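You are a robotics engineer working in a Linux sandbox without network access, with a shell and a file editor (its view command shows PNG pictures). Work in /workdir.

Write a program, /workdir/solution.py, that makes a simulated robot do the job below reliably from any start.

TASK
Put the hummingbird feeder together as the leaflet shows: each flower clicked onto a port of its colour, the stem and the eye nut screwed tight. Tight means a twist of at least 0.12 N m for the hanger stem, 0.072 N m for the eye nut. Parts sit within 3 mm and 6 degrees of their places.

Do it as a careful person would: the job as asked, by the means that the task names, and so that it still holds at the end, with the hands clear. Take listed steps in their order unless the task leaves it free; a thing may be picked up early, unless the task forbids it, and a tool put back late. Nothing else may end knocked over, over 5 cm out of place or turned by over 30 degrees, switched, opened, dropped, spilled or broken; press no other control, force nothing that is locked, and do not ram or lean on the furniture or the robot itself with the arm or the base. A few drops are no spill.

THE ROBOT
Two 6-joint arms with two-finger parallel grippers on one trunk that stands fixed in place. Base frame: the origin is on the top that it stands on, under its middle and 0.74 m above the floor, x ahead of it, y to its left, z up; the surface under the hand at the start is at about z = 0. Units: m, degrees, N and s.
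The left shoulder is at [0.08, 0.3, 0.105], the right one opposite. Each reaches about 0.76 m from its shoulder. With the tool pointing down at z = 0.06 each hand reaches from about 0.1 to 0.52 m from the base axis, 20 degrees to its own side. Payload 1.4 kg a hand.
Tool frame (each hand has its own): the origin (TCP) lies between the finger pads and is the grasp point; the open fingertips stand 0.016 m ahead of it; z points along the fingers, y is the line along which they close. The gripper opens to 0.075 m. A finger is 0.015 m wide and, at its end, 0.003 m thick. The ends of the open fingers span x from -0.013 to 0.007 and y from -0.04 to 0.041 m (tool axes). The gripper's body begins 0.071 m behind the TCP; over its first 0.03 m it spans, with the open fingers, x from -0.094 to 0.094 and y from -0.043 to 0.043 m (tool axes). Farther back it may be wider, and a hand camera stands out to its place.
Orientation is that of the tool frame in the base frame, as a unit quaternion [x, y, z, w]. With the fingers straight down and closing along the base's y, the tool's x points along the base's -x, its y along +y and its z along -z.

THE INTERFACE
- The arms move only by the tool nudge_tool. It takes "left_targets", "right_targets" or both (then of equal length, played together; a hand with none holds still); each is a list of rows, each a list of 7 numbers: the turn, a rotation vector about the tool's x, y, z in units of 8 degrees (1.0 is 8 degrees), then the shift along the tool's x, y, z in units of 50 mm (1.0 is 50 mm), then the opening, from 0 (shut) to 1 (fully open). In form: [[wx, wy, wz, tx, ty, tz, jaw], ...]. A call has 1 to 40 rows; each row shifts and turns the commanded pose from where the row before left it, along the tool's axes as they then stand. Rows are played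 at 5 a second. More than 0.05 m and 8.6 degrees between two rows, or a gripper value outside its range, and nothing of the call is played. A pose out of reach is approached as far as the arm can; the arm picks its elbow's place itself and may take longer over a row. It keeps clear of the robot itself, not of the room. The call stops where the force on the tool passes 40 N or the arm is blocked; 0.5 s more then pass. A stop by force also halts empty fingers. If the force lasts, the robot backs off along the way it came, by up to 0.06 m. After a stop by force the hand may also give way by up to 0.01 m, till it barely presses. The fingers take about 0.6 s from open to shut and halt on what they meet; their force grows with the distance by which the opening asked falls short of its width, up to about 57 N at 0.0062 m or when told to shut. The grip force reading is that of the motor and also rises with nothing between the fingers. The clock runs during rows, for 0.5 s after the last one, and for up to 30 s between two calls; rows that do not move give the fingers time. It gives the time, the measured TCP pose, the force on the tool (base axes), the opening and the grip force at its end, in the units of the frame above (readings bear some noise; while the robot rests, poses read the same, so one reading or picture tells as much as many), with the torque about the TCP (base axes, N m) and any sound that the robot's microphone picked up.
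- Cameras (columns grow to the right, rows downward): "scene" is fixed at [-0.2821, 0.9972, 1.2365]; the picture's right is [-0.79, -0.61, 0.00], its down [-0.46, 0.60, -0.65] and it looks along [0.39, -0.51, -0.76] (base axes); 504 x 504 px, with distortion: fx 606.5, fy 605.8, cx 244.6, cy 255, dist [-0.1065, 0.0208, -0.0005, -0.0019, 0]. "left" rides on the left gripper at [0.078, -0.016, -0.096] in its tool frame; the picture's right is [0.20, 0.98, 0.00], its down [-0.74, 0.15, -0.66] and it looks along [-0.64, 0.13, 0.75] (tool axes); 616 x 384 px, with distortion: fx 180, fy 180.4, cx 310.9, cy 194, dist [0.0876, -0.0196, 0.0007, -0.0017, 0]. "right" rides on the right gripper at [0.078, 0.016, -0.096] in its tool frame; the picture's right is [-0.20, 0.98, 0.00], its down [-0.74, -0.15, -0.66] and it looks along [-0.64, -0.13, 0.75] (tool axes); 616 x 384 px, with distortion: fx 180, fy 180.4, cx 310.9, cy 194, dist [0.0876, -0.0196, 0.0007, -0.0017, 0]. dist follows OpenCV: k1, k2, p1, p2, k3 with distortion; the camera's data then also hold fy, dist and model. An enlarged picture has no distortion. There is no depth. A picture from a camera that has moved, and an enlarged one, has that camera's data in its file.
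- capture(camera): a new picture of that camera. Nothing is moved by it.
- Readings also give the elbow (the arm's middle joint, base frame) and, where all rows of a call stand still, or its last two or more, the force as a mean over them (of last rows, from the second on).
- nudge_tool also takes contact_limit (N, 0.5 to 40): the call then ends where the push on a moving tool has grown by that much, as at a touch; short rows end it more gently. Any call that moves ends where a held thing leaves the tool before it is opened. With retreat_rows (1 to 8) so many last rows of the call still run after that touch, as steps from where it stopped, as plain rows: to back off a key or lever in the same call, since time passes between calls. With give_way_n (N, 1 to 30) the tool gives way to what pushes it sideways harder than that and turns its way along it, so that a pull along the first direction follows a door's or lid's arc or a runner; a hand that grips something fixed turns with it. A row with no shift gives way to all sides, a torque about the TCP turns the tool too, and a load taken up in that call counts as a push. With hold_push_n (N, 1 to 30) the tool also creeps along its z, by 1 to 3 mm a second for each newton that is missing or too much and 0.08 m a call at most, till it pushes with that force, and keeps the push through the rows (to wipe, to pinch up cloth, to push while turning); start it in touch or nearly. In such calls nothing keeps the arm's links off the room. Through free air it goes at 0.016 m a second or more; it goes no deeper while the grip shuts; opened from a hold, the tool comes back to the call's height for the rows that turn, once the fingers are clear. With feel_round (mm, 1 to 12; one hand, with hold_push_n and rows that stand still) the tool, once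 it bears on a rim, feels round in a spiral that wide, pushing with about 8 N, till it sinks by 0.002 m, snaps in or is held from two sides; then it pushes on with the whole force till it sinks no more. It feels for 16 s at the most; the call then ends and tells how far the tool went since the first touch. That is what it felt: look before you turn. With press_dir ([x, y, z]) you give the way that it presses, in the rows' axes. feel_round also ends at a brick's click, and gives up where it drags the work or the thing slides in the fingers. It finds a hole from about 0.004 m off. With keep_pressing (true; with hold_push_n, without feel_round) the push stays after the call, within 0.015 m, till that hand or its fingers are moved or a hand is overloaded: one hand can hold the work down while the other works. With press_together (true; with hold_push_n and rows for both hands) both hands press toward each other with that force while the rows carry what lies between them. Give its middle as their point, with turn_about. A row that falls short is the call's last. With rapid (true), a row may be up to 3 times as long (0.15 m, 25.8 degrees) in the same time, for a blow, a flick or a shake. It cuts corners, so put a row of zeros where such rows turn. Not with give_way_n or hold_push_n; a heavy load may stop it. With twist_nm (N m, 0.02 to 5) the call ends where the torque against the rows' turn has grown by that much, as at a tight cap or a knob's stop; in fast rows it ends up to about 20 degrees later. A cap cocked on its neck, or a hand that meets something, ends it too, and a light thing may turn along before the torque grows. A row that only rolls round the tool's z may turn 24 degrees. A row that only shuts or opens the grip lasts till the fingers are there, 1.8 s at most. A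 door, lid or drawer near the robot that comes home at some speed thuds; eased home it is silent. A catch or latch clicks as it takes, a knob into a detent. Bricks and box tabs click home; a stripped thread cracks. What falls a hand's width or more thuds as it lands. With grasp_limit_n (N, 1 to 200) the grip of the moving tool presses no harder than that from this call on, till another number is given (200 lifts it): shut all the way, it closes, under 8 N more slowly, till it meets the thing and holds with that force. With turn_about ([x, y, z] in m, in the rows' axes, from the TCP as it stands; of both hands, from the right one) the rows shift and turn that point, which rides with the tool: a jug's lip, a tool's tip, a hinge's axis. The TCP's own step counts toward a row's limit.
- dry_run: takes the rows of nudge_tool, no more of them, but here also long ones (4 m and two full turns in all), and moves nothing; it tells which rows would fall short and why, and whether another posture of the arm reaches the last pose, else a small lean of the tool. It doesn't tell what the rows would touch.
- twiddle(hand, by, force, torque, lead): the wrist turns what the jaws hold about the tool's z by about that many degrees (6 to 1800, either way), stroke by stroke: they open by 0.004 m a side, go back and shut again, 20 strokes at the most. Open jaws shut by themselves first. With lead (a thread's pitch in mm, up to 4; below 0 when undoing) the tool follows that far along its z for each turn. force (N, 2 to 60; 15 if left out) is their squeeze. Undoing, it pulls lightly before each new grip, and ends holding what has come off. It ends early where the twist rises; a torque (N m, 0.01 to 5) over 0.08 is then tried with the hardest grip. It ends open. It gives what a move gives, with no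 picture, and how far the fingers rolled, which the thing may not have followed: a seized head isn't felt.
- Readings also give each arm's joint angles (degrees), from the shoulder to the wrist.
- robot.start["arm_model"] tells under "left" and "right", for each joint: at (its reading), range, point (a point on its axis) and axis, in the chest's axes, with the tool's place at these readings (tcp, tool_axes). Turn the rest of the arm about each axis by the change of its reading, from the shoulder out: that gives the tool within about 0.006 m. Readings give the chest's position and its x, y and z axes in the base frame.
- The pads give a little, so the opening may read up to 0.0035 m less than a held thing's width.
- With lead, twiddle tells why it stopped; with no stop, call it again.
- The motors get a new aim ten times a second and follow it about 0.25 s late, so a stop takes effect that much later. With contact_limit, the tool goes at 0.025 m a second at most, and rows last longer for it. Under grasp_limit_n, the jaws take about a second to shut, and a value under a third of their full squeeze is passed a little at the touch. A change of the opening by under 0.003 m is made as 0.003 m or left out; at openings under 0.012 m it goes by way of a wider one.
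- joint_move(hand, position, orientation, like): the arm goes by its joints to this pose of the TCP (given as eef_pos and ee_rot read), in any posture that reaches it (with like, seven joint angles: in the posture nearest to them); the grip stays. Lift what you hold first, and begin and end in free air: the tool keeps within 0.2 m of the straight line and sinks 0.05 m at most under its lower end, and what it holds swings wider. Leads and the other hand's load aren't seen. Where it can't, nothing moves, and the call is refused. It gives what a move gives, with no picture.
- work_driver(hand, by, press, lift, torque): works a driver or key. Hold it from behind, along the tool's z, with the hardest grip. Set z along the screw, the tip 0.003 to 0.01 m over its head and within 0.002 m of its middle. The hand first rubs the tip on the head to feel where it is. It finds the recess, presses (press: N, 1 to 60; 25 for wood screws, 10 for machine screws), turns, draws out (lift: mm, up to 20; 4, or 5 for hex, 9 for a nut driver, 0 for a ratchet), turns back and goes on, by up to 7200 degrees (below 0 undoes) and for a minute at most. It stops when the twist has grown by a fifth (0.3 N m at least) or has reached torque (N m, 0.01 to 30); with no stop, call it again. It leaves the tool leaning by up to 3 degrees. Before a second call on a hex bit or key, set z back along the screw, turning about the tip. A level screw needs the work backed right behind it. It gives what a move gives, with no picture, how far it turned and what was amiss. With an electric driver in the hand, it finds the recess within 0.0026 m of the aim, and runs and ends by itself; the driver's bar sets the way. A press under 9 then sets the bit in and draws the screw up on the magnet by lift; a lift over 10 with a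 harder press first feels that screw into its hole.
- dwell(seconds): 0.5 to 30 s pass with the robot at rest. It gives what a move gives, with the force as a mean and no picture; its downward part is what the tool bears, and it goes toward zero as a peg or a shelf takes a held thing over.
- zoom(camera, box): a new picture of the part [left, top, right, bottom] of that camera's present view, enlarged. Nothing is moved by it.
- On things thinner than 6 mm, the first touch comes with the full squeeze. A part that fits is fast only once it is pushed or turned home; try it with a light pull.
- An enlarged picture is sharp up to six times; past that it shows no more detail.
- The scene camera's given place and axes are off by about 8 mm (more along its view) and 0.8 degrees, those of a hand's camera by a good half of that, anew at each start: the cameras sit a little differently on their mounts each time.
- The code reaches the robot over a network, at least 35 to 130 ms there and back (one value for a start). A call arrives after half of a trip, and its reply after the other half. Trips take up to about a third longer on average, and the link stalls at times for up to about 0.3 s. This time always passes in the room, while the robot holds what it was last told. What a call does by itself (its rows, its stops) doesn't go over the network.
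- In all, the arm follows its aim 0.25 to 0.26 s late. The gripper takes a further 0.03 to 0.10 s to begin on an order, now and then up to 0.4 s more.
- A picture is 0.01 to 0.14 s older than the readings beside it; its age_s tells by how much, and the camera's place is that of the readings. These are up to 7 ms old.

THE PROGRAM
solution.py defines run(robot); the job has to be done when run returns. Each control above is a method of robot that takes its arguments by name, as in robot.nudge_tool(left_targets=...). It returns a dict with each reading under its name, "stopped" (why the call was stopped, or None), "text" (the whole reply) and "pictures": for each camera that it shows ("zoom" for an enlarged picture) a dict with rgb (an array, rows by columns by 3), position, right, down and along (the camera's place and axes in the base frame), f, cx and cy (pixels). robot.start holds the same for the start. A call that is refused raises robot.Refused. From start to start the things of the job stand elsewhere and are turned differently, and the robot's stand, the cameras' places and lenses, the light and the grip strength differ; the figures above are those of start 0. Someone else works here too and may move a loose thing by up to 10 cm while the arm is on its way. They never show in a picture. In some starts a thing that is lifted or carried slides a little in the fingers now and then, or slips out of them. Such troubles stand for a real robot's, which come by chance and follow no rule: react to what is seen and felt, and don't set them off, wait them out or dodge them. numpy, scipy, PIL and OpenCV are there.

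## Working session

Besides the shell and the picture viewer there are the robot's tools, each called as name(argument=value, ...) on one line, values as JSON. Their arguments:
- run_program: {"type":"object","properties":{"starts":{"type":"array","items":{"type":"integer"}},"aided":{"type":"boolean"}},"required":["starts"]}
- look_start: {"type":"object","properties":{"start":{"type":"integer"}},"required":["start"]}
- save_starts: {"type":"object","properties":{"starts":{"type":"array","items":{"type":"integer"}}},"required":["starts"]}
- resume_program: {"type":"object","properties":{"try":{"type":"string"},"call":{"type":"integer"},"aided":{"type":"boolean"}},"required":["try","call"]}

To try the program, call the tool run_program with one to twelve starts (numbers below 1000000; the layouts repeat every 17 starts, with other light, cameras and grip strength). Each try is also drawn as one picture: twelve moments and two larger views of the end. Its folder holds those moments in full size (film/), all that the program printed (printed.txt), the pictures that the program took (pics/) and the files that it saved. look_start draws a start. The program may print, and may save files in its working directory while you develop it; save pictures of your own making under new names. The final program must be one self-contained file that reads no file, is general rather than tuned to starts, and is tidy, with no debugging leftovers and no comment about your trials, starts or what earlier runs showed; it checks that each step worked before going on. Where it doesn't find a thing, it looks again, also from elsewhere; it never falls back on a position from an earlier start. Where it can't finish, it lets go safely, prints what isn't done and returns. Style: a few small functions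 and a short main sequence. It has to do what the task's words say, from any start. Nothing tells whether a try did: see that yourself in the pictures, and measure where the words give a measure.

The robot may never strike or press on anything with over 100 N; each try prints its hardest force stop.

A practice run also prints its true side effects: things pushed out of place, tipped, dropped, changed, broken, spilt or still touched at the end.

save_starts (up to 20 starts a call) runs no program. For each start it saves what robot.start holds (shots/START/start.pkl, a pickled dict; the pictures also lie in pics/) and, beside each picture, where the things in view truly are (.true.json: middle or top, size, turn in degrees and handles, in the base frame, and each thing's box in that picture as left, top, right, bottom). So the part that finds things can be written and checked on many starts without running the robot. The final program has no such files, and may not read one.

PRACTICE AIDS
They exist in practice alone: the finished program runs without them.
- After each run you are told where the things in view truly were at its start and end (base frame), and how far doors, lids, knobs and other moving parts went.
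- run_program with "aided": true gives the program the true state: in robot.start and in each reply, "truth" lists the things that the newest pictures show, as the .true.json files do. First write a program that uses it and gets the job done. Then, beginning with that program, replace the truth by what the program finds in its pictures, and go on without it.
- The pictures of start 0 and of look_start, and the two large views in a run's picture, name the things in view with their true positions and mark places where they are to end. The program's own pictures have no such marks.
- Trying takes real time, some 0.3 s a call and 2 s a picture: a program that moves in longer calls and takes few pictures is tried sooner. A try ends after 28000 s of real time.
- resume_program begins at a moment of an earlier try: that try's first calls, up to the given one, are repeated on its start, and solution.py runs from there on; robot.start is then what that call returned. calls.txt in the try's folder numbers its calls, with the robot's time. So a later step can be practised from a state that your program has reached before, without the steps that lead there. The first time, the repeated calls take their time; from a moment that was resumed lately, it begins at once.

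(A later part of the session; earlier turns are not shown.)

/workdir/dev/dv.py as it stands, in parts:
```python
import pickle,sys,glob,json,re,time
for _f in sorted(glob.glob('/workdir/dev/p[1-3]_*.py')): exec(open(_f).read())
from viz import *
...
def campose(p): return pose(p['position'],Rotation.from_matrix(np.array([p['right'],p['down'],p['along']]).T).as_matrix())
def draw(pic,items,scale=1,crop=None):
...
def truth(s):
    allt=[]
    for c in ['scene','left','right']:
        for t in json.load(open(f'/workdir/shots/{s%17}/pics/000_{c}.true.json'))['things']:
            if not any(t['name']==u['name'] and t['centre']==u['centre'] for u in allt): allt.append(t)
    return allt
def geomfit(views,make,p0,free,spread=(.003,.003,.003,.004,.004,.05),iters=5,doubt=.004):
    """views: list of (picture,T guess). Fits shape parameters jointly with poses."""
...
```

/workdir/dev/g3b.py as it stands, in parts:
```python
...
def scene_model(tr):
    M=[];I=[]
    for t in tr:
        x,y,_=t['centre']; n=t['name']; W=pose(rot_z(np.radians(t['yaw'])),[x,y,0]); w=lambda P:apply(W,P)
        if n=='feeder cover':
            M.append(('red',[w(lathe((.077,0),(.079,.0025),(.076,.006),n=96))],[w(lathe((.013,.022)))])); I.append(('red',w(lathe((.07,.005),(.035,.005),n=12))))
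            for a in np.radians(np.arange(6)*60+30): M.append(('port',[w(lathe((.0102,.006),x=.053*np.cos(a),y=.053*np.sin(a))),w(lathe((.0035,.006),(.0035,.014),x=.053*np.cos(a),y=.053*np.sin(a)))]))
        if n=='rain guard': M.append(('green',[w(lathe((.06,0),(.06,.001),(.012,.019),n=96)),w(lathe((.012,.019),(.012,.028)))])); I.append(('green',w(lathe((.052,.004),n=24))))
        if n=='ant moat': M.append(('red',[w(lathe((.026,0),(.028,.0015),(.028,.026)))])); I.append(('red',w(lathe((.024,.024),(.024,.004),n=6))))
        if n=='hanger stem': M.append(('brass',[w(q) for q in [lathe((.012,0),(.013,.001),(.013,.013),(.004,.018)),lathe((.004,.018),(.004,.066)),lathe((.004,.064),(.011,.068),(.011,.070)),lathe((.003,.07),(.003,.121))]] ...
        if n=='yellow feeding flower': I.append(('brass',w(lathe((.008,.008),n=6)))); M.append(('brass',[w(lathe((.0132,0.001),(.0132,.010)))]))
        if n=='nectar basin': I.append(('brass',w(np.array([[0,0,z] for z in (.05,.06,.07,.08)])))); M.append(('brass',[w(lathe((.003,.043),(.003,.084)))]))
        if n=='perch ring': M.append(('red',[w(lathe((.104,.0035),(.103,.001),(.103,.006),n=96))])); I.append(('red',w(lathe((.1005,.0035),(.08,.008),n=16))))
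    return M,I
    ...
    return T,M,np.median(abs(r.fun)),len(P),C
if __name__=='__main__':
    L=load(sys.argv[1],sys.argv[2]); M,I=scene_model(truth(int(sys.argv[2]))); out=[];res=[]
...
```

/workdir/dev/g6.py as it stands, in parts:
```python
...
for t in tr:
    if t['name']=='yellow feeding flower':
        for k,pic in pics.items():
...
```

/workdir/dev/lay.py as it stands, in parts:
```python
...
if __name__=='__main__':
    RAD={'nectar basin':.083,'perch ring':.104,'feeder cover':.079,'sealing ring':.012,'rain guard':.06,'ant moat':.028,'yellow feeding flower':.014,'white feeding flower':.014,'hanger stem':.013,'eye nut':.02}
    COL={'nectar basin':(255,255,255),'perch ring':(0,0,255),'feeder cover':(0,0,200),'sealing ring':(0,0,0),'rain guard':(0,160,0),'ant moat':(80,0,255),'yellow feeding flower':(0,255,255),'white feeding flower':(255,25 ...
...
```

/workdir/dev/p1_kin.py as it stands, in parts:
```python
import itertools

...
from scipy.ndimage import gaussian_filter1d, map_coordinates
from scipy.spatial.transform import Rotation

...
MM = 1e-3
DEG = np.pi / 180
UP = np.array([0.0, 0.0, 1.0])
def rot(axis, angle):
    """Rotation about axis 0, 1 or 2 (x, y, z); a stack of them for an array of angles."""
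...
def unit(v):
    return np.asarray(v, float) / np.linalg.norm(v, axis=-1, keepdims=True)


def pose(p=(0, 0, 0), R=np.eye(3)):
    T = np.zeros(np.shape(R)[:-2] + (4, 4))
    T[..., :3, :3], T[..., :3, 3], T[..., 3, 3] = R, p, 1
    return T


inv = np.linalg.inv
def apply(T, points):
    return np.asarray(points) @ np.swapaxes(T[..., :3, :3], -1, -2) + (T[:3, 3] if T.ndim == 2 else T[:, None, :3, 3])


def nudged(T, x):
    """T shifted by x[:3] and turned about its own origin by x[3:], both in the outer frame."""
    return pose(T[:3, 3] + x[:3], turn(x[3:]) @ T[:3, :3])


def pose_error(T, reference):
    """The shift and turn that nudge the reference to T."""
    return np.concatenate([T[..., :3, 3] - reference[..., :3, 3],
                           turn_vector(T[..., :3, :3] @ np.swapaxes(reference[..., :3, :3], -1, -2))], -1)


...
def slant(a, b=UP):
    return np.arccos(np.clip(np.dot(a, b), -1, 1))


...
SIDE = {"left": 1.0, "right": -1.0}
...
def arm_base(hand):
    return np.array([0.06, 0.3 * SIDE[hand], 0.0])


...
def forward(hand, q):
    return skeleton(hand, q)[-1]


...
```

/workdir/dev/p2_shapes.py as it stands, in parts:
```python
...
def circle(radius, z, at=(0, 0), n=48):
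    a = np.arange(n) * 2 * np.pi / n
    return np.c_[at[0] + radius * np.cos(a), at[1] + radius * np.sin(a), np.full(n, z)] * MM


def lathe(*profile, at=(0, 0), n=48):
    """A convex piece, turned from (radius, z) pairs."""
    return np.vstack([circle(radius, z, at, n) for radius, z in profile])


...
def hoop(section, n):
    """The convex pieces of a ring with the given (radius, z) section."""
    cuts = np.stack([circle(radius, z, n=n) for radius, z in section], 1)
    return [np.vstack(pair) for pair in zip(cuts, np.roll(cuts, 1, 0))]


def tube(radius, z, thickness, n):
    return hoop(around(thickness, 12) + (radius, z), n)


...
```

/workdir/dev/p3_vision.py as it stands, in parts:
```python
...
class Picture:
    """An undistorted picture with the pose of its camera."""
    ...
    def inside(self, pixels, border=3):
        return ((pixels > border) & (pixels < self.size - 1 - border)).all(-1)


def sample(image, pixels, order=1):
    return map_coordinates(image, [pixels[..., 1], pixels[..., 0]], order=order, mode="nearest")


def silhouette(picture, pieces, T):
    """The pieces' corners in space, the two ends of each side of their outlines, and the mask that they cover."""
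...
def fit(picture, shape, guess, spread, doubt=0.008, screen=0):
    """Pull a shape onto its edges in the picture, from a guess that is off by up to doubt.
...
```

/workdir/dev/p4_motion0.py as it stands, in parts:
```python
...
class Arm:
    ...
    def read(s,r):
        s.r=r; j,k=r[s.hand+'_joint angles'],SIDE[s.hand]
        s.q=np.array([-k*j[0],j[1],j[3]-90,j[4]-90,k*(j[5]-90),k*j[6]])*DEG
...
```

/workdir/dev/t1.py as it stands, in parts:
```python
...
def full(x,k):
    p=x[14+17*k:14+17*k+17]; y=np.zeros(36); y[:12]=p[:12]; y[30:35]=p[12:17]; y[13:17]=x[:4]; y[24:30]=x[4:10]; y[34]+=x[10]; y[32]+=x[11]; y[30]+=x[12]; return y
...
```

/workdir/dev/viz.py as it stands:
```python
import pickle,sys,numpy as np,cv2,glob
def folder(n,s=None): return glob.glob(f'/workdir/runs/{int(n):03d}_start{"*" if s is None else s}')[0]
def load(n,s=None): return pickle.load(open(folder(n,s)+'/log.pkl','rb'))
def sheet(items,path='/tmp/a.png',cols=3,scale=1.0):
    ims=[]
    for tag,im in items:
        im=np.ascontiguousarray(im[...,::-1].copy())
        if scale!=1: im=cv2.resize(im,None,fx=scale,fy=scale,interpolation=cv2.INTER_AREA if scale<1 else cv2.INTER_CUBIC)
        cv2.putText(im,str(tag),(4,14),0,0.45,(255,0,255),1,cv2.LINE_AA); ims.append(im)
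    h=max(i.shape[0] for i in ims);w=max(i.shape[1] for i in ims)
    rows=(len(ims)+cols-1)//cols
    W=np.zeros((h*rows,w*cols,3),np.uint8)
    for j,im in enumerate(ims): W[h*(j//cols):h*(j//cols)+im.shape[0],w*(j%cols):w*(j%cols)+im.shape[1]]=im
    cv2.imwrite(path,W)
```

View /tmp/a.png

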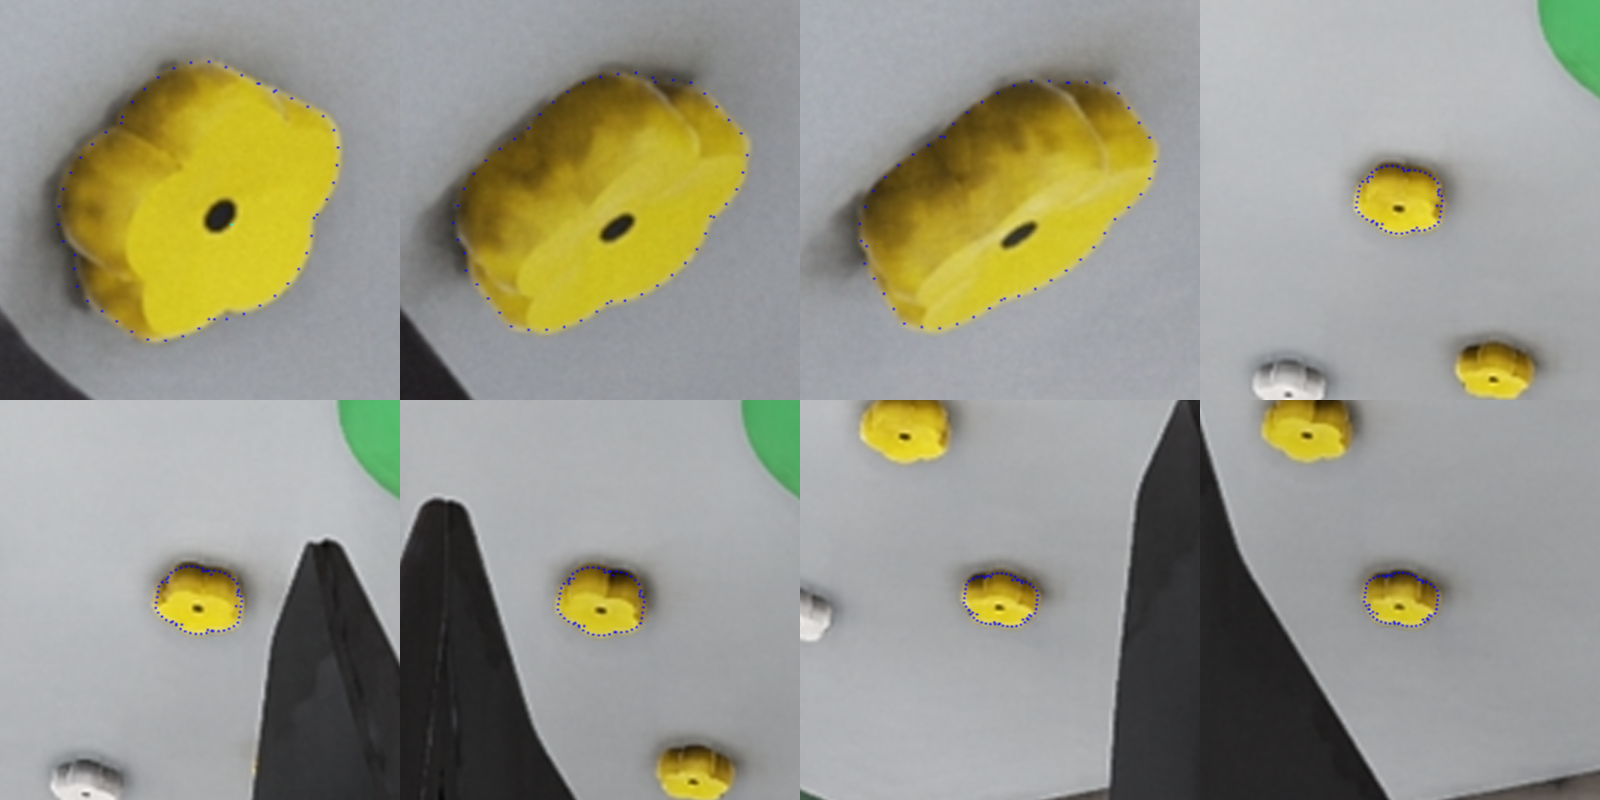

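```bash
cd /workdir/dev; cat > g7.py <<'E'
from dv import *
pics={k:Picture(d,c) for k,(t,d,c) in pickle.load(open('pics4.pkl','rb')).items()}; tr=truth(12)
def nut(p):
    a=np.array([[1,0,0],[0,0,-1],[0,1,0.]])
    eye=[apply(pose([0,0,p['ze']*MM],rot(0,np.pi/2)@rot(2,p['a']*DEG)),q) for q in tube(p['R'],0,p['t'],12)]
    return [('yellow',[lathe((13-p['c'],0),(13,p['c']),(13,p['h']),(p['rt'],p['h2']))]+eye)]
t=[t for t in tr if t['name']=='eye nut'][0]
T0=pose(t['centre'],rot(2,(t['yaw']+90)*DEG)@rot(1,-np.pi/2)@rot(2,np.pi/2))@pose([0,0,-.0205])
p=dict(c=1,h=13,rt=5,h2=18,R=10.7,t=2,ze=28,a=0)
V=[(pics[k],T0) for k in (101,104,107,110)]
p,Ts=geomfit(V,nut,p,['c','h','rt','h2','R','t','ze','a'],(.003,.003,.003,.03,.03,.05),iters=7,doubt=.008)
for T in Ts: print(pose_error(T,T0)*np.r_[[1e3]*3,[57.3]*3])
out=[('',draw(pic,[(nut(p),T)],1.6,(480,480))) for (pic,_),T in zip(V,Ts)]
def ring(p):
    sp=[np.vstack([circle(p['s'],0,n=8)[:,[2,0,1]]+[r*MM,0,p['zs']*MM] for r in(79,101)])@rot(2,(k*60+p['a'])*DEG).T for k in range(6)]
    return [('red',tube(104-p['t'],p['zc'],p['t'],36)+hoop([(r,z) for r in(p['bi'],p['bo']) for z in(p['b0'],p['b1'])],36)+sp)]
t=[t for t in tr if t['name']=='perch ring'][0]; T0=pose([*t['centre'][:2],0],rot(2,t['yaw']*DEG))
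p=dict(t=3,zc=3,bi=76,bo=79.5,b0=0,b1=11,s=2,zs=3,a=30)
V=[(pics[k],T0) for k in (82,85,121)]
p,Ts=geomfit(V,ring,p,['t','zc','bi','bo','b1','s','zs'],(.003,.003,.003,.01,.01,.05),iters=5,doubt=.005)
for T in Ts: print(pose_error(T,T0)*np.r_[[1e3]*3,[57.3]*3])
out+=[('',draw(pic,[(ring(p),T)],1.3,(480,480))) for (pic,_),T in zip(V,Ts)]
sheet(out,cols=4,scale=.85)
E
time python3 g7.py
```

```text
n 628 med 0.328 {'c': 1.14, 'h': 12.16, 'rt': 2.81, 'h2': 18.87, 'R': 11.11, 't': 1.98, 'ze': 28.15, 'a': 0.76} dz [-3.18 -1.02 -2.51 -1.11]
[ 0.11  0.25 -3.18  0.79  1.14  0.77]
[ 0.29 -0.34 -1.02 -0.24 -0.79  0.71]
[ 1.96 -0.56 -2.51  0.41 -0.75 -0.08]
[ 0.18  0.92 -1.11 -0.32  0.36  0.36]
n 865 med 0.165 {'t': 2.82, 'zc': 2.38, 'bi': 76.05, 'bo': 79.49, 'b1': 10.11, 's': 2.18, 'zs': 3.41} dz [1.75 1.62 1.56]
[ 0.78  0.74  1.75 -0.06 -0.32  0.36]
[-0.49  0.19  1.62  0.09  0.09  0.45]
[-0.38  0.7   1.56  0.21 -0.11  0.4 ]
real	0m4.193s
user	0m7.111s
sys	0m0.292s
```

View /tmp/a.png

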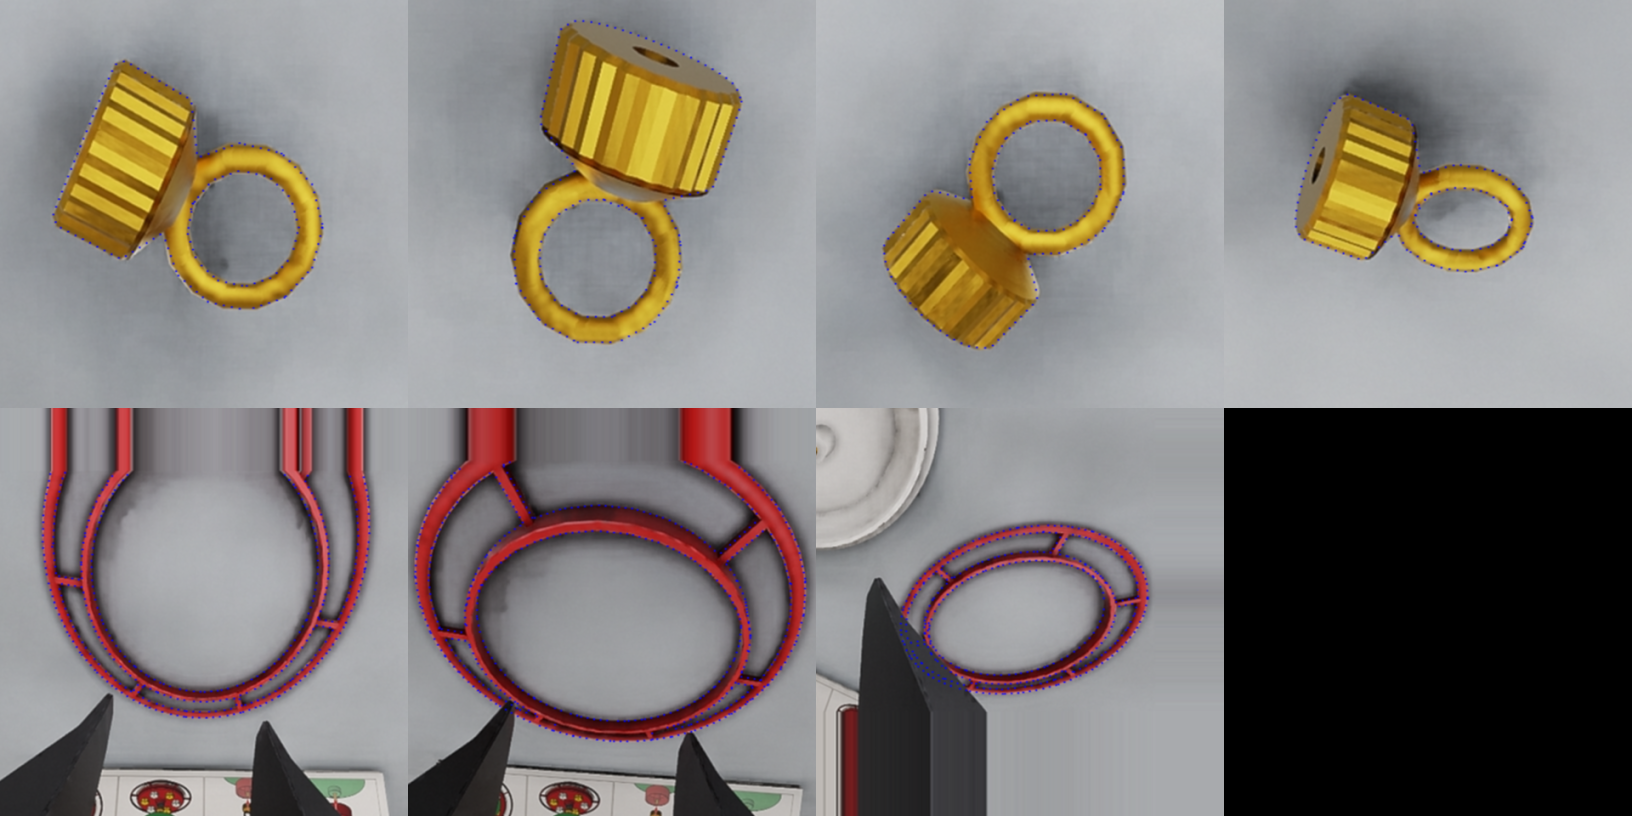

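```bash
cd /workdir/dev; cat > p2_shapes.py <<'E'


# --------------------------------------------------------------------- parts
# Sizes are written in mm. A part's frame lies on the table under it, with z up.


def around(radius, n):
    return radius * rot(2, np.arange(n) * 2 * np.pi / n)[:, :2, 0]


def circle(radius, z, at=(0, 0), n=48):
    return np.c_[around(radius, n) + at, np.full(n, z)] * MM


def lathe(*profile, at=(0, 0), n=48):
    """A convex piece, turned from (radius, z) pairs."""
    return np.vstack([circle(radius, z, at, n) for radius, z in profile])


def hoop(section, n):
    """The convex pieces of a ring with the given (radius, z) section."""
    cuts = np.stack([circle(radius, z, n=n) for radius, z in section], 1)
    return [np.vstack(pair) for pair in zip(cuts, np.roll(cuts, 1, 0))]


def moved(T, pieces):
    return [apply(T, piece) for piece in pieces]


class Kind(NamedTuple):
    name: str
    shape: list  # (colour, convex pieces) whose outline shows against what lies behind
    body: list  # (radius, bottom, top) of the cylinders that enclose it
    patch: tuple  # colour, height, inner and outer radius of its patch from above, and its least contrast
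    period: float = 0  # degrees after which it looks the same again; 0 for a round thing


def flower_kind(colour, contrast):
    petals = [lathe((6.4, 0), (8.2, 1.8), (8.2, 9.2), (6.4, 11), at=at, n=24) for at in around(6, 5)]
    return Kind(colour + " flower", [(colour, petals), ("black", [circle(1.7, 11)])], [(14, 0, 11)], (colour, 7, 0, 12, contrast), 72)


PORTS = [(colour, at) for colour, at in zip(["yellow", "white"] * 3, around(53, 6))]
SPOKE = np.vstack([circle(2, r, at=(0, 4), n=8)[:, [2, 0, 1]] for r in (79, 101)])
EYE = moved(pose(UP * 28 * MM, rot(0, 90 * DEG)), hoop(around(2, 12) + (11, 0), 12))
NUT_PIECES = [lathe((11.9, 0), (13, 1.1), (13, 12.2), (4, 18.3))] + EYE
NUT_LYING = pose([-6 * MM, 0, 13 * MM], rot(1, 90 * DEG) @ rot(2, 90 * DEG))

BASIN = Kind("basin", [("white", [lathe((83, 27), (83, 30.3), n=96), lathe((74.4, 30), (74.4, 42.5), n=96)]),
                       ("yellow", [lathe((2.8, 43), (2.8, 84))])],
             [(83, 0, 43), (3, 0, 84)], ("white", 35, 0, 78, 12))
RING = Kind("perch ring", [("red", hoop(around(2.9, 12) + (101, 3), 36) + hoop([(76, 0), (76, 10.8), (79.5, 0), (79.5, 10.8)], 36)
                            + [SPOKE @ rot(2, k * 60 * DEG) for k in range(6)])],
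            [(104, 0, 11)], ("red", 5, 72, 106, 20), 60)
COVER = Kind("cover", [("red", [lathe((77, 0), (79, 2.5), (76, 6), n=96), lathe((13, 6), (13, 22))])]
             + [(colour, [circle(10.2, 6, at), lathe((3.5, 6), (3.5, 14), at=at)]) for colour, at in PORTS],
             [(79, 0, 14), (13, 0, 22)], ("red", 5, 0, 77, 50), 120)
YELLOW, WHITE = flower_kind("yellow", 50), flower_kind("white", 14)
SEAL = Kind("sealing ring", [("black", [lathe((10.5, 0), (12, 1.5), (12, 6.5), (10.5, 8))])], [(12, 0, 8)], ("black", 4, 0, 10, 50))
STEM = Kind("hanger stem", [("yellow", [lathe((11.9, 0), (13, 1.1), (13, 12.5), (4, 18.3)), lathe((3.9, 18), (3.9, 66)),
                                        lathe((4, 64), (11, 67.6), (11, 70)), lathe((2.8, 70), (2.8, 121))])],
            [(13, 0, 18), (4, 0, 121), (11, 64, 70)], ("yellow", 7, 0, 11, 35))
GUARD = Kind("rain guard", [("green", [lathe((60, 0), (60, 1), (12, 19), n=96), lathe((12, 19), (12, 28))])],
             [(60, 0, 8), (40, 0, 16), (12, 0, 28)], ("green", 3, 0, 58, 30))
MOAT = Kind("ant moat", [("red", [lathe((26, 0), (28, 1.5), (28, 26))])], [(28, 0, 27)], ("red", 13, 0, 25, 35))
NUT = Kind("eye nut", [("yellow", moved(NUT_LYING, NUT_PIECES))], [(24, 0, 26)], ("yellow", 13, 0, 10, 35), 360)
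KIT = [RING, COVER, GUARD, MOAT, BASIN, STEM, NUT, SEAL] + [YELLOW] * 3 + [WHITE] * 3
E
sed -i 's/^import itertools$/import itertools\nfrom typing import NamedTuple/; s/^from scipy.spatial/from scipy.optimize import least_squares\nfrom scipy.spatial/' p1_kin.py
cat >> p3_vision.py <<'E'


def best_turn(picture, kind, guess):
    """The turn about z and the small shift that put most of a part's colours where the picture has them."""
    shifts = np.mgrid[-2:3, -2:3, :1].reshape(3, -1).T * 2 * MM
    turns = rot(2, np.arange(0, kind.period, min(kind.period / 12, 10)) * DEG)
    poses = guess @ pose(shifts, turns[:, None].repeat(len(shifts), 1)).reshape(-1, 4, 4)
    score = 0
    for colour, pieces in kind.shape:
        marks = np.vstack([0.3 * p.mean(0) + 0.7 * p[::max(1, len(p) * len(pieces) // 50)] for p in pieces])
        score = score + sample(picture.shade[colour], picture.pixels(apply(poses, marks)), 0).mean(1)
    return poses[np.argmax(score)]


def match(picture, kind, guess, spread, doubt=0.008):
    """Fit a part whose turn about z is not known."""
    if 0 < kind.period < 360:
        guess = fit(picture, kind.shape[:1], guess, spread, doubt)[0]
    if kind.period:
        guess, doubt = best_turn(picture, kind, guess), 0.004
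    return fit(picture, kind.shape, guess, spread, doubt)


CELL = 0.003
GRID = np.moveaxis(np.mgrid[-0.2:0.8:CELL, -0.92:0.92:CELL], 0, -1)


def patches(picture, kind, most):
    """Places on the table where a patch of a part's colour and size stands out from plain surroundings."""
    colour, height, inner, outer, least = kind.patch
    points = np.dstack([GRID, np.full(GRID.shape[:2], height * MM)])
    pixels = picture.pixels(points).astype(np.float32)
    valid = picture.inside(pixels) & (unit(picture.camera[:3, 3] - points)[..., 2] > 0.45)
    if colour != "black":
        valid &= cv2.remap(np.uint8(picture.dark), pixels, None, cv2.INTER_NEAREST) == 0
    shade, valid = cv2.remap(picture.shade[colour], pixels, None, cv2.INTER_LINEAR), np.float32(valid)
    n = int((outer + 24) * MM / CELL)
    radius = np.hypot(*np.mgrid[-n:n + 1, -n:n + 1]) * CELL / MM

    def mean(zone):
        share, total = (cv2.filter2D(image, -1, np.float32(zone / zone.sum())) for image in (valid, valid * shade))
        return np.where(share > 0.55, total / np.maximum(share, 0.1), np.nan)

    contrast = np.nan_to_num(mean((radius >= inner) & (radius <= outer)) - mean((radius > outer + 9) & (radius < outer + 24)))
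    found = []
    while len(found) < most and contrast.max() > least:
        found.append(GRID[np.unravel_index(contrast.argmax(), contrast.shape)])
        contrast[np.linalg.norm(GRID - found[-1], axis=-1) < (outer + 15) * MM] = 0
    return found
E
cat > t2.py <<'E'
from dv import *
NAME={'nectar basin':BASIN,'perch ring':RING,'feeder cover':COVER,'sealing ring':SEAL,'rain guard':GUARD,'ant moat':MOAT,'yellow feeding flower':YELLOW,'white feeding flower':WHITE,'hanger stem':STEM,'eye nut':NUT}
KINDS=list(NAME.values())
if __name__=='__main__':
  rows=[]
  for s in map(int,sys.argv[1:]):
    tr=truth(s); t0=time.time(); tp=0
    for k,e in enumerate(load(8,s)):
        if e['tag']!='survey' or 'pic' not in e: continue
        pic=Picture(e['pic'],campose(e['pic']))
        for kind in KINDS:
            t1=time.time(); C=patches(pic,kind,5 if kind.patch[3]<20 else 2); tp+=time.time()-t1
            for xy in C:
                T,cov,sc=match(pic,kind,pose([*xy,0]),(.02,.02,.012,.05,.05,.5),.012)
                d=min([np.linalg.norm(np.array(t['centre'][:2])-T[:2,3]) for t in tr if NAME.get(t['name']) is kind]+[9])
                rows.append((s,k,kind.name,d,sc,T[2,3],slant(T[:3,2])/DEG,T))
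    print(s,time.time()-t0,tp)
  pickle.dump(rows,open('/tmp/rows.pkl','wb'))
  for kind in KINDS:
    R=[r for r in rows if r[2]==kind.name]
    print(kind.name,'\n  true ',np.histogram([r[4] for r in R if r[3]<.035],np.arange(0,1.11,.1))[0],'\n  false',np.histogram([r[4] for r in R if r[3]>=.035],np.arange(0,1.11,.1))[0])
E
export OMP_NUM_THREADS=1 OPENBLAS_NUM_THREADS=1; time python3 t2.py 0 1 3
```

```text
0 18.280179738998413 12.09014630317688
1 17.61758255958557 11.981194972991943
3 17.56031322479248 11.87733244895935
basin 
  true  [0 0 0 0 0 0 0 0 1 7 0] 
  false [44 69 19  2  1  1  0  0  0  0  0]
perch ring 
  true  [ 0  0  0  0  0  1  2  0  6 11  0] 
  false [20 17 11  1  1  0  0  0  0  1  0]
cover 
  true  [ 0  0  0  0  0  0  0  2  3 17  5] 
  false [0 1 0 0 0 0 0 0 2 0 0]
sealing ring 
  true  [ 0  0  0  0  0  0  0  0  0  0 16] 
  false [  0   8  79 120  68  35  14   9   6   2   1]
rain guard 
  true  [ 0  0  0  0  0  0  0  0  1 10 14] 
  false [21  6  2  1  1  1  0  3  0 12  7]
ant moat 
  true  [0 0 0 0 0 0 0 0 1 9 9] 
  false [ 2  5 23 19 16 10  4  5  1  2  1]
yellow flower 
  true  [ 0  0  0  0  0  0  5 10 20 13  1] 
  false [ 0  0  1  4  5 10 24 31 45 12  0]
white flower 
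  true  [0 0 0 0 0 1 5 7 4 4 0] 
  false [ 4 31 63 72 74 21 12 19 31 12  0]
hanger stem 
  true  [0 0 0 0 1 1 0 2 9 8 2] 
  false [ 4 34 75 32 15 12  4  4  2  0  1]
eye nut 
  true  [0 1 0 0 3 0 1 3 6 5 0] 
  false [ 2 24 44 36 31 20 26  6  6  3  0]
real	0m53.946s
user	0m50.864s
sys	0m3.673s
```

```bash
cd /workdir/dev; python3 - <<'E'
s=open('p3_vision.py').read()
s=s[:s.index('CELL = 0.003')]+'''def patches(picture, kind, centre, reach, most=1):
    """Places on the table within reach of centre where a patch of a part's colour and size stands out."""
    colour, height, inner, outer, least = kind.patch
    cell = max(3, outer / 14) * MM
    n, m = int(reach / cell + (outer + 24) * MM / cell), int((outer + 24) * MM / cell)
    grid = np.moveaxis(np.mgrid[-n:n + 1, -n:n + 1, :1][..., 0], 0, -1) * cell + np.r_[centre[:2], height * MM]
    pixels = picture.pixels(grid).astype(np.float32)
    valid = picture.inside(pixels) & (unit(picture.camera[:3, 3] - grid)[..., 2] > 0.4)
    if colour != "black":
        valid &= cv2.remap(np.uint8(picture.dark), pixels, None, cv2.INTER_NEAREST) == 0
    shade, valid = cv2.remap(picture.shade[colour], pixels, None, cv2.INTER_LINEAR), np.float32(valid)
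    radius = np.hypot(*np.mgrid[-m:m + 1, -m:m + 1]) * cell / MM

    def mean(zone):
        share, total = (cv2.filter2D(image, -1, np.float32(zone / zone.sum()))[m:-m, m:-m] for image in (valid, valid * shade))
        return np.where(share > 0.5, total / np.maximum(share, 0.1), np.nan)

    contrast = np.nan_to_num(mean((radius >= inner) & (radius <= outer)) - mean((radius > outer + 9) & (radius < outer + 24)))
    grid, found = grid[m:-m, m:-m] * (1, 1, 0), []
    while len(found) < most and contrast.max() > least:
        found.append(grid[np.unravel_index(contrast.argmax(), contrast.shape)])
        contrast[np.linalg.norm(grid - found[-1], axis=-1) < (outer + 15) * MM] = 0
    return found


def colour_within(picture, kind, T):
    """The mean colour inside a part's outline, and the share of plain pixels in a band round it."""
    mask = silhouette(picture, kind.shape[0][1], T)[2]
    width = max(2, int(0.004 * picture.f / np.linalg.norm(T[:3, 3] - picture.camera[:3, 3])))
    near, far = (cv2.dilate(mask, np.ones((3, 3)), iterations=k * width) for k in (1, 3))
    band = picture.rgb[far > near]
    plain = (np.ptp(band, axis=1) < 0.25 * band.max(1)) & (band.max(1) > 65)
    return picture.rgb[mask > 0].mean(0), np.median(band,axis=0), plain.mean()
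'''
open('p3_vision.py','w').write(s)
E
cat > p3b_cal.py <<'E'


# --------------------------------------------------------------- calibration
# Per arm: six joint offsets, then the shift and turn of its base, then those of its camera.

USUAL_ERRORS = np.r_[np.zeros(10), -0.9 * DEG, np.zeros(7)]
ERROR_SPREAD = np.r_[np.array([0.5, 0.5, 0.8, 2.5, 1.2, 2]) * DEG, np.array([10, 3, 3]) * MM, np.array([0.2, 0.25, 0.05]) * DEG,
                     np.full(3, 5 * MM), np.full(3, 0.35 * DEG)]
FINGERTIPS = np.array([[0.003, -0.039, 0.0150], [0.003, 0.039, 0.0150]])


def true_stand(hand, errors):
    return nudged(pose(arm_base(hand)), errors[6:12]) @ pose(-arm_base(hand))


def true_tool(hand, errors, q):
    return true_stand(hand, errors) @ forward(hand, q + errors[:6])


def camera_mount(hand, errors):
    right, along = unit([0.2025 * SIDE[hand], 0.9793, 0]), unit([-0.6423, 0.1324 * SIDE[hand], 0.755])
    axes = Rotation.from_matrix(np.c_[right, np.cross(along, right), along]).as_matrix()
    return nudged(pose([0.078, -0.0162 * SIDE[hand], -0.0965], axes), errors[12:])


class Sighting(NamedTuple):
    hand: str
    q: np.ndarray
    seen: np.ndarray  # the part's pose in the camera's frame
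    weight: np.ndarray  # turns its errors of place and tilt into standard deviations


def sighting(picture, T, covariance):
    floor = np.diag(np.r_[[1 * MM] * 3, [0.3 * DEG] * 2] ** 2)
    return Sighting(picture.hand, picture.q, inv(picture.camera) @ T, inv(np.linalg.cholesky(covariance[:5, :5] + floor)))


def calibrate(groups, tips):
    """The arms' errors that make all sightings of each part (a group) agree on one upright pose on the table."""
    index = np.repeat(np.arange(len(groups)), [len(group) for group in groups])
    hands, q, seen, weight = map(np.array, zip(*itertools.chain(*groups)))

    def unpack(x):
        return dict(zip(SIDE, USUAL_ERRORS + ERROR_SPREAD * x.reshape(2, -1)))

    def poses(errors):
        T = np.zeros_like(seen)
        for hand, e in errors.items():
            T[hands == hand] = true_tool(hand, e, q[hands == hand]) @ camera_mount(hand, e) @ seen[hands == hand]
        return T

    def misfit(x):
        errors = unpack(x[:36])
        T = poses(errors)
        off = np.c_[T[:, :2, 3] - x[36:].reshape(-1, 2)[index] / 100, T[:, 2, 3], -T[:, 1, 2], T[:, 0, 2]]
        tip_off = [(unit(apply(inv(camera_mount(hand, errors[hand])), FINGERTIPS)) - rays).ravel() / 0.001 for hand, rays in tips.items()]
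        return np.hstack([(weight @ off[..., None]).ravel(), *tip_off, x[:36]])

    T = poses(unpack(np.zeros(36)))
    x = np.r_[np.zeros(36), np.ravel([np.median(T[index == k, :2, 3], axis=0) * 100 for k in range(len(groups))])]
    for loss in ("soft_l1", "cauchy"):
        x = least_squares(misfit, x, loss=loss, f_scale=2.5, max_nfev=20).x
    return unpack(x[:36]), x[36:].reshape(-1, 2) / 100


def fingertip_rays(pictures):
    """The directions of the open fingers' two tips, from pictures of them before different backgrounds."""
    picture, rays = pictures[0], []
    dark = np.max([-p.shade["black"] for p in pictures], axis=0) < 110
    dark = cv2.morphologyEx(np.uint8(dark), cv2.MORPH_OPEN, np.ones((3, 3)))
    rows, columns = np.nonzero(dark)
    for half in (columns < picture.centre[0], columns > picture.centre[0]):
        end = np.argsort(rows[half], kind="stable")[:int(picture.f ** 2 / 4000)]
        rays.append(np.r_[(np.array([columns[half][end].mean(), rows[half][end].mean()]) - picture.centre) / picture.f, 1])
    return unit(rays)
E
sed -i "s#p\[1-3\]_\*.py#p[1-3]*.py#" dv.py
cat > t3.py <<'E'
from t2 import *
def mk(e,errors):
    h=e['hand']; p=Picture(e['pic'],true_tool(h,errors[h],e['q'])@camera_mount(h,errors[h])); p.hand,p.q=h,e['q']; return p
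allrows=[]
for s in map(int,sys.argv[1:]):
    tr=truth(s); t0=time.time(); L=load(8,s); errors=dict(left=USUAL_ERRORS,right=USUAL_ERRORS)
    E=[e for e in L if e['tag']=='survey' and 'pic' in e and abs(e['q'][0])<80*DEG]
    tips={h:fingertip_rays([mk(e,errors) for e in L if e['tag']=='tips' and e['hand']==h]) for h in SIDE}
    pics=[mk(e,errors) for e in E]; groups=[]
    for kind in KIT[:5]:
        g=[]
        for p in pics:
            for xy in patches(p,kind,p.camera[:3,3],.5):
                T,cov,sc=match(p,kind,pose(xy),(.02,.02,.015,.06,.06,.5),.012)
                if sc>.75: g.append(sighting(p,T,cov))
        if g: groups.append(g)
    errors,XY=calibrate(groups,{}); t1=time.time()
    pics=[mk(e,errors) for e in E]; rows=[]
    for kind in KINDS:
        for n,p in enumerate(pics):
            for xy in patches(p,kind,p.camera[:3,3],.55,5 if kind.patch[3]<20 else 2):
                T,cov,sc=match(p,kind,pose(xy),(.02,.02,.003,.015,.015,.5),.007)
                if sc<.45: continue
                d=min([np.linalg.norm(np.array(t['centre'][:2])-T[:2,3]) for t in tr if NAME.get(t['name']) is kind]+[9])
                rows.append(dict(s=s,n=n,kind=kind.name,d=d,sc=sc,T=T,col=colour_within(p,kind,T),dist=np.linalg.norm(T[:3,3]-p.camera[:3,3])))
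    print(s,[len(g) for g in groups],'t %.1f %.1f'%(t1-t0,time.time()-t1))
    for h in SIDE:
        e=errors[h]; M=camera_mount(h,e); r=tips[h]@M[:3,:3].T
        # solve tips: o + a r0 , o + b r1 with separation (0,.078,0)
        ab=np.linalg.lstsq(np.c_[-r[0],r[1]],[0,.078,0],rcond=None)[0]; mid=M[:3,3]+(ab[0]*r[0]+ab[1]*r[1])/2
        print('  ',h,e[:6]/DEG,e[6:9]/MM,e[9:11]/DEG,e[12:15]/MM,e[15:]/DEG,'tip',mid/MM,'tip with nominal shift',(mid-e[12:15])/MM)
    allrows+=rows
pickle.dump(allrows,open(f'/tmp/rows{sys.argv[1]}.pkl','wb'))
E
export OMP_NUM_THREADS=1 OPENBLAS_NUM_THREADS=1; python3 t3.py 0 1 3 & python3 t3.py 4 6 7 > /tmp/o2; wait; cat /tmp/o2
```

```text
0 [5, 10, 12, 10, 2] t 3.6 11.2
   left [-22.55   0.47   0.47  -1.39  -0.11   2.53] [57.5  -1.37 -1.72] [-0.56 -0.83] [-2.73  0.41  5.34] [ 0.08 -0.21 -0.06] tip [ 6.03  0.03 11.65] tip with nominal shift [ 8.76 -0.39  6.32]
   right [-22.17   0.64   0.6   -0.02  -1.28   0.77] [-168.96   41.36   -1.55] [-0.16 -1.43] [0.41 1.88 3.55] [-0.12 -0.55 -0.04] tip [ 6.42  0.98 13.09] tip with nominal shift [ 6.01 -0.9   9.54]
1 [6, 5, 11, 4] t 3.2 10.4
   left [ -4.25   1.42   0.32   2.93 -10.94 -45.15] [145.43 -75.86   0.51] [ 0.02 -1.86] [-139.66  -78.98    1.37] [-0.58 -1.79  0.54] tip [-135.52  -87.38   10.38] tip with nominal shift [ 4.13 -8.4   9.01]
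   right [ 1.56 -3.5   0.84  0.88 -1.17  0.67] [-16.15  73.53  -2.33] [-0.13 -0.14] [-0.74  0.98 12.85] [-0.23 -0.23 -0.03] tip [ 5.02 -0.28 24.76] tip with nominal shift [ 5.75 -1.26 11.9 ]
3 [6, 9, 13, 7, 1] t 3.6 10.7
   left [-31.42 -11.02   0.46   7.16  -6.53  41.29] [158.     1.04  -1.41] [ -0.2  -11.16] [ 8.59  0.03 35.49] [-0.56 -0.68 -0.03] tip [ 7.3   1.97 47.  ] tip with nominal shift [-1.28  1.94 11.52]
   right [4.68 0.23 0.29 0.49 0.28 3.83] [-6.54 -0.89 -0.88] [-0.01 -0.55] [ 3.6   0.26 -0.07] [ 0.06 -0.13 -0.07] tip [ 6.12  1.46 13.39] tip with nominal shift [ 2.52  1.19 13.46]
4 [4, 6, 13, 2] t 3.6 10.4
   left [-0.01 -1.82  0.33  5.33  0.65 -2.18] [ 204.54 -189.91   -1.44] [-0.18 -0.98] [-24.3    7.35  48.01] [-0.55 -1.34  0.02] tip [-14.21   1.19  57.54] tip with nominal shift [10.09 -6.17  9.54]
   right [11.82  0.55  0.13 -1.06 -1.04 -1.24] [ -2.12 118.55  -0.27] [ 0.06 -1.24] [ 4.06 -0.04  0.76] [-0.09 -0.28  0.04] tip [ 5.95  0.92 15.11] tip with nominal shift [ 1.89  0.96 14.35]
6 [6, 5, 11, 6] t 3.5 10.6
   left [-11.8   13.18  -0.63  -0.86  -4.2   -5.97] [202.09 -90.33   1.76] [  3.1  -10.74] [ 7.16 -1.04 -9.06] [-0.06 -0.04  0.08] tip [5.16 0.46 6.07] tip with nominal shift [-2.    1.5  15.13]
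   right [ 2.14  0.41 -0.1  -3.84 -1.5   0.52] [ -1.47 127.69  -0.  ] [ 0.25 -0.92] [ 2.04  3.48 -1.3 ] [-0.05 -0.02 -0.05] tip [ 5.9   0.93 13.17] tip with nominal shift [ 3.86 -2.55 14.47]
7 [7, 7, 12, 6, 1] t 3.4 10.3
   left [-17.84  -0.29   0.37  -0.98  -1.73   2.88] [179.1   -7.73  -2.65] [-0.02 -0.92] [-1.26 -0.41  6.69] [-0.19 -0.38 -0.06] tip [ 6.11 -0.82 14.44] tip with nominal shift [ 7.37 -0.41  7.76]
   right [-18.32   1.03   0.4    1.91   2.59  -3.27] [-3.44  4.12 -0.3 ] [-0.47 -0.94] [-0.38  1.2   0.7 ] [ 0.21 -0.23  0.06] tip [ 5.78  0.36 12.47] tip with nominal shift [ 6.16 -0.84 11.77]
```

```bash
cd /workdir/dev; python3 - <<'E'
s=open('p3b_cal.py').read()
s=s.replace('''        tip_off = [(unit(apply(inv(camera_mount(hand, errors[hand])), FINGERTIPS)) - rays).ravel() / 0.001 for hand, rays in tips.items()]
        return np.hstack([(weight @ off[..., None]).ravel(), *tip_off, x[:36]])
''','''        off = (weight @ off[..., None])[..., 0]
        size = (off ** 2).sum(1, keepdims=True) / 10 + 1e-9
        tip_off = [(unit(apply(inv(camera_mount(hand, errors[hand])), FINGERTIPS)) - rays).ravel() / 0.001 for hand, rays in tips.items()]
        return np.hstack([(off * np.sqrt(np.log1p(size) / size)).ravel(), *tip_off, x[:36]])
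''').replace('''    for loss in ("soft_l1", "cauchy"):
        x = least_squares(misfit, x, loss=loss, f_scale=2.5, max_nfev=20).x
''','''    x = least_squares(misfit, x, max_nfev=40, ftol=1e-4).x
''')
open('p3b_cal.py','w').write(s)
E
export OMP_NUM_THREADS=1 OPENBLAS_NUM_THREADS=1; python3 t3.py 0 1 3 & python3 t3.py 4 6 7 > /tmp/o2; wait; cat /tmp/o2; cat > t4.py <<'E'
from t2 import *
R=sum([pickle.load(open(f'/tmp/rows{s}.pkl','rb')) for s in sys.argv[1:]],[])
for kind in KINDS:
    for nm,Q in (('true ',[r for r in R if r['kind']==kind.name and r['d']<.02]),('false',[r for r in R if r['kind']==kind.name and r['d']>=.02 and r['sc']>.6])):
        if not Q: continue
        pc=lambda f:np.percentile([f(r) for r in Q],[3,50,97])
        print('%-13s'%kind.name,nm,'%3d'%len(Q),'sc',pc(lambda r:r['sc']),'d',pc(lambda r:r['d']*1e3).round(0),'z',pc(lambda r:r['T'][2,3]*1e3).round(0),'plain',pc(lambda r:r['col'][2]),'g/r',pc(lambda r:(r['col'][0]/r['col'][1])[1]/(r['col'][0]/r['col'][1])[0]),'rel',pc(lambda r:(r['col'][0]/r['col'][1])[1]))
E
python3 t4.py 0 4
```

```text
0 [5, 10, 12, 10, 2] t 3.4 11.7
   left [-0.22  0.27  0.5  -1.26 -0.14  2.28] [-0.61  0.43 -1.94] [-0.16 -0.91] [-2.6   0.18  5.49] [ 0.07 -0.2  -0.07] tip [ 6.16 -0.2  11.8 ] tip with nominal shift [ 8.76 -0.37  6.32]
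   right [ 0.13  0.29  0.53  0.1  -1.21  0.63] [ 0.61 -0.43 -1.88] [ 0.07 -1.22] [0.25 0.89 3.01] [-0.17 -0.52 -0.03] tip [ 6.3   0.09 12.61] tip with nominal shift [ 6.05 -0.81  9.6 ]
1 [6, 5, 11, 4] t 2.7 10.5
   left [ 0.13  0.07  0.26 -1.08 -0.06  1.44] [ 1.54  0.15 -1.29] [ 0.   -0.88] [-1.11  6.94  3.49] [-0.19 -0.32 -0.11] tip [ 5.83 -1.35 14.41] tip with nominal shift [ 6.94 -8.29 10.92]
   right [-0.06  0.51  0.16 -1.14 -0.81  1.16] [-1.54 -0.15 -0.54] [-0.08 -0.92] [0.54 2.16 1.2 ] [-0.03 -0.39 -0.06] tip [ 6.01  0.54 12.81] tip with nominal shift [ 5.47 -1.62 11.61]
3 [6, 9, 13, 7, 1] t 2.9 10.6
   left [ 0.17  0.14 -0.16 -4.63 -2.73  3.15] [-9.66  1.9  -0.64] [ 0.03 -0.69] [ 7.42 -1.7   2.55] [-0.37 -0.48 -0.09] tip [ 6.49 -0.07 14.43] tip with nominal shift [-0.92  1.63 11.88]
   right [-0.49  0.17  0.27  0.54  0.22  3.71] [ 9.66 -1.9  -0.94] [-0.06 -0.55] [3.58 0.06 0.12] [ 0.04 -0.12 -0.11] tip [ 6.1   1.33 13.6 ] tip with nominal shift [ 2.52  1.27 13.48]
4 [4, 6, 13, 2] t 3.1 10.7
   left [-0.    0.45  0.76  2.58 -0.07  0.63] [ 9.39 -1.06 -1.36] [ 0.07 -0.84] [-0.58  0.28  3.94] [ 0.16  0.06 -0.02] tip [12.08 -7.27 15.29] tip with nominal shift [12.65 -7.55 11.35]
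   right [ 0.24  0.49  0.14 -1.04 -1.07 -1.24] [-9.39  1.06 -0.18] [-0.15 -1.23] [3.76 0.08 0.98] [-0.08 -0.23  0.04] tip [ 5.74  1.03 15.38] tip with nominal shift [ 1.98  0.95 14.41]
6 [6, 5, 11, 6] t 2.8 10.9
   left [ 0.03 -0.16  0.44  2.33  1.04 -0.08] [13.57 -1.94 -1.37] [-0.07 -0.7 ] [ 8.7  -1.97  2.2 ] [-0.2  -0.24  0.01] tip [ 6.36 -0.1  16.98] tip with nominal shift [-2.34  1.87 14.77]
   right [ 0.33  0.43 -0.14 -3.72 -1.41  0.62] [-13.57   1.94  -0.03] [ 0.09 -0.94] [ 2.17  3.31 -0.77] [-0.08 -0.08 -0.05] tip [ 5.92  0.83 13.64] tip with nominal shift [ 3.75 -2.48 14.41]
7 [7, 7, 12, 6, 1] t 2.9 10.4
   left [ 0.44 -0.08  0.5  -1.03 -1.52  3.04] [-7.34  3.99 -2.62] [ 0.06 -0.95] [-1.4   0.89  5.99] [-0.02 -0.35 -0.1 ] tip [ 6.01  0.2  13.85] tip with nominal shift [ 7.41 -0.69  7.86]
   right [-0.54  0.81  0.56  1.94  2.6  -3.28] [ 7.34 -3.99 -0.37] [-0.19 -1.07] [-0.71  0.93  1.  ] [ 0.18 -0.19  0.09] tip [ 5.54  0.1  12.84] tip with nominal shift [ 6.25 -0.83 11.83]
basin         true   11 sc [0.72 0.93 0.94] d [2. 2. 9.] z [-3.  0.  1.] plain [0.4  0.95 1.  ] g/r [0.95 0.96 1.18] rel [1.22 1.37 2.21]
perch ring    true   48 sc [0.62 0.87 0.95] d [ 1.  5. 13.] z [-2.  0.  2.] plain [0.64 0.98 1.  ] g/r [0.39 0.47 0.64] rel [0.35 0.43 0.52]
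perch ring    false   2 sc [0.79 0.8  0.81] d [21. 21. 22.] z [1. 2. 3.] plain [0.97 0.99 1.  ] g/r [0.43 0.45 0.47] rel [0.43 0.44 0.45]
cover         true   45 sc [0.63 0.97 1.  ] d [1. 5. 9.] z [-3. -0.  1.] plain [0.55 0.98 1.  ] g/r [0.33 0.43 0.62] rel [0.37 0.45 0.69]
sealing ring  true   29 sc [0.68 1.   1.  ] d [ 3.  7. 12.] z [-0.  0.  2.] plain [0.69 1.   1.  ] g/r [0.91 0.99 1.02] rel [0.24 0.29 0.4 ]
sealing ring  false  54 sc [0.61 0.73 1.  ] d [ 157.  585. 9000.] z [-1.  0.  2.] plain [0.09 0.86 1.  ] g/r [0.55 1.   1.5 ] rel [0.29 0.51 0.73]
rain guard    true   51 sc [0.91 1.   1.  ] d [ 1.  5. 15.] z [-2. -1.  0.] plain [0.75 1.   1.  ] g/r [1.6  1.83 2.11] rel [0.87 0.94 0.99]
rain guard    false  21 sc [0.61 0.7  0.94] d [254. 433. 539.] z [ 0. 12. 31.] plain [0.03 0.23 0.59] g/r [1.23 1.81 2.94] rel [1.54 2.58 4.57]
ant moat      true   34 sc [0.89 1.   1.  ] d [ 1.  6. 13.] z [-2. -1.  1.] plain [0.52 1.   1.  ] g/r [0.23 0.31 0.56] rel [0.16 0.21 0.34]
ant moat      false  19 sc [0.61 0.7  0.82] d [253. 453. 789.] z [-12.  -5.   4.] plain [0.46 0.86 0.97] g/r [0.42 0.71 0.9 ] rel [0.43 0.55 1.12]
yellow flower true   92 sc [0.71 0.87 0.98] d [ 1.  6. 14.] z [-2. -1.  4.] plain [0.58 1.   1.  ] g/r [0.87 0.91 0.94] rel [0.89 1.04 1.32]
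yellow flower false 152 sc [0.61 0.78 0.94] d [101. 221. 854.] z [-24.  -6.  -0.] plain [0.   0.29 0.96] g/r [0.76 1.35 2.58] rel [0.64 1.43 2.62]
white flower  true   27 sc [0.49 0.66 0.94] d [ 1.  8. 18.] z [-4. -2.  5.] plain [0.83 1.   1.  ] g/r [0.96 0.97 0.99] rel [1.02 1.19 1.39]
white flower  false  79 sc [0.61 0.71 0.87] d [ 86. 195. 644.] z [-23. -10.   1.] plain [0.   0.06 0.89] g/r [0.98 1.76 2.74] rel [1.04 1.81 2.81]
hanger stem   true   37 sc [0.64 0.95 1.  ] d [ 3.  7. 17.] z [-7. -4.  0.] plain [0.32 1.   1.  ] g/r [0.76 0.82 0.94] rel [0.66 0.8  1.36]
hanger stem   false  13 sc [0.62 0.67 0.87] d [ 45. 732. 882.] z [-14.  -1.   0.] plain [0.   0.82 1.  ] g/r [0.77 0.93 1.93] rel [0.68 1.16 2.03]
eye nut       true   36 sc [0.46 0.84 0.97] d [ 2. 12. 19.] z [-9. -3. -1.] plain [0.82 1.   1.  ] g/r [0.79 0.82 0.88] rel [0.59 0.75 1.06]
eye nut       false  24 sc [0.61 0.7  0.96] d [  24.  485. 1163.] z [-8. -2.  0.] plain [0.32 0.9  1.  ] g/r [0.78 0.89 1.92] rel [0.69 0.95 1.9 ]
```

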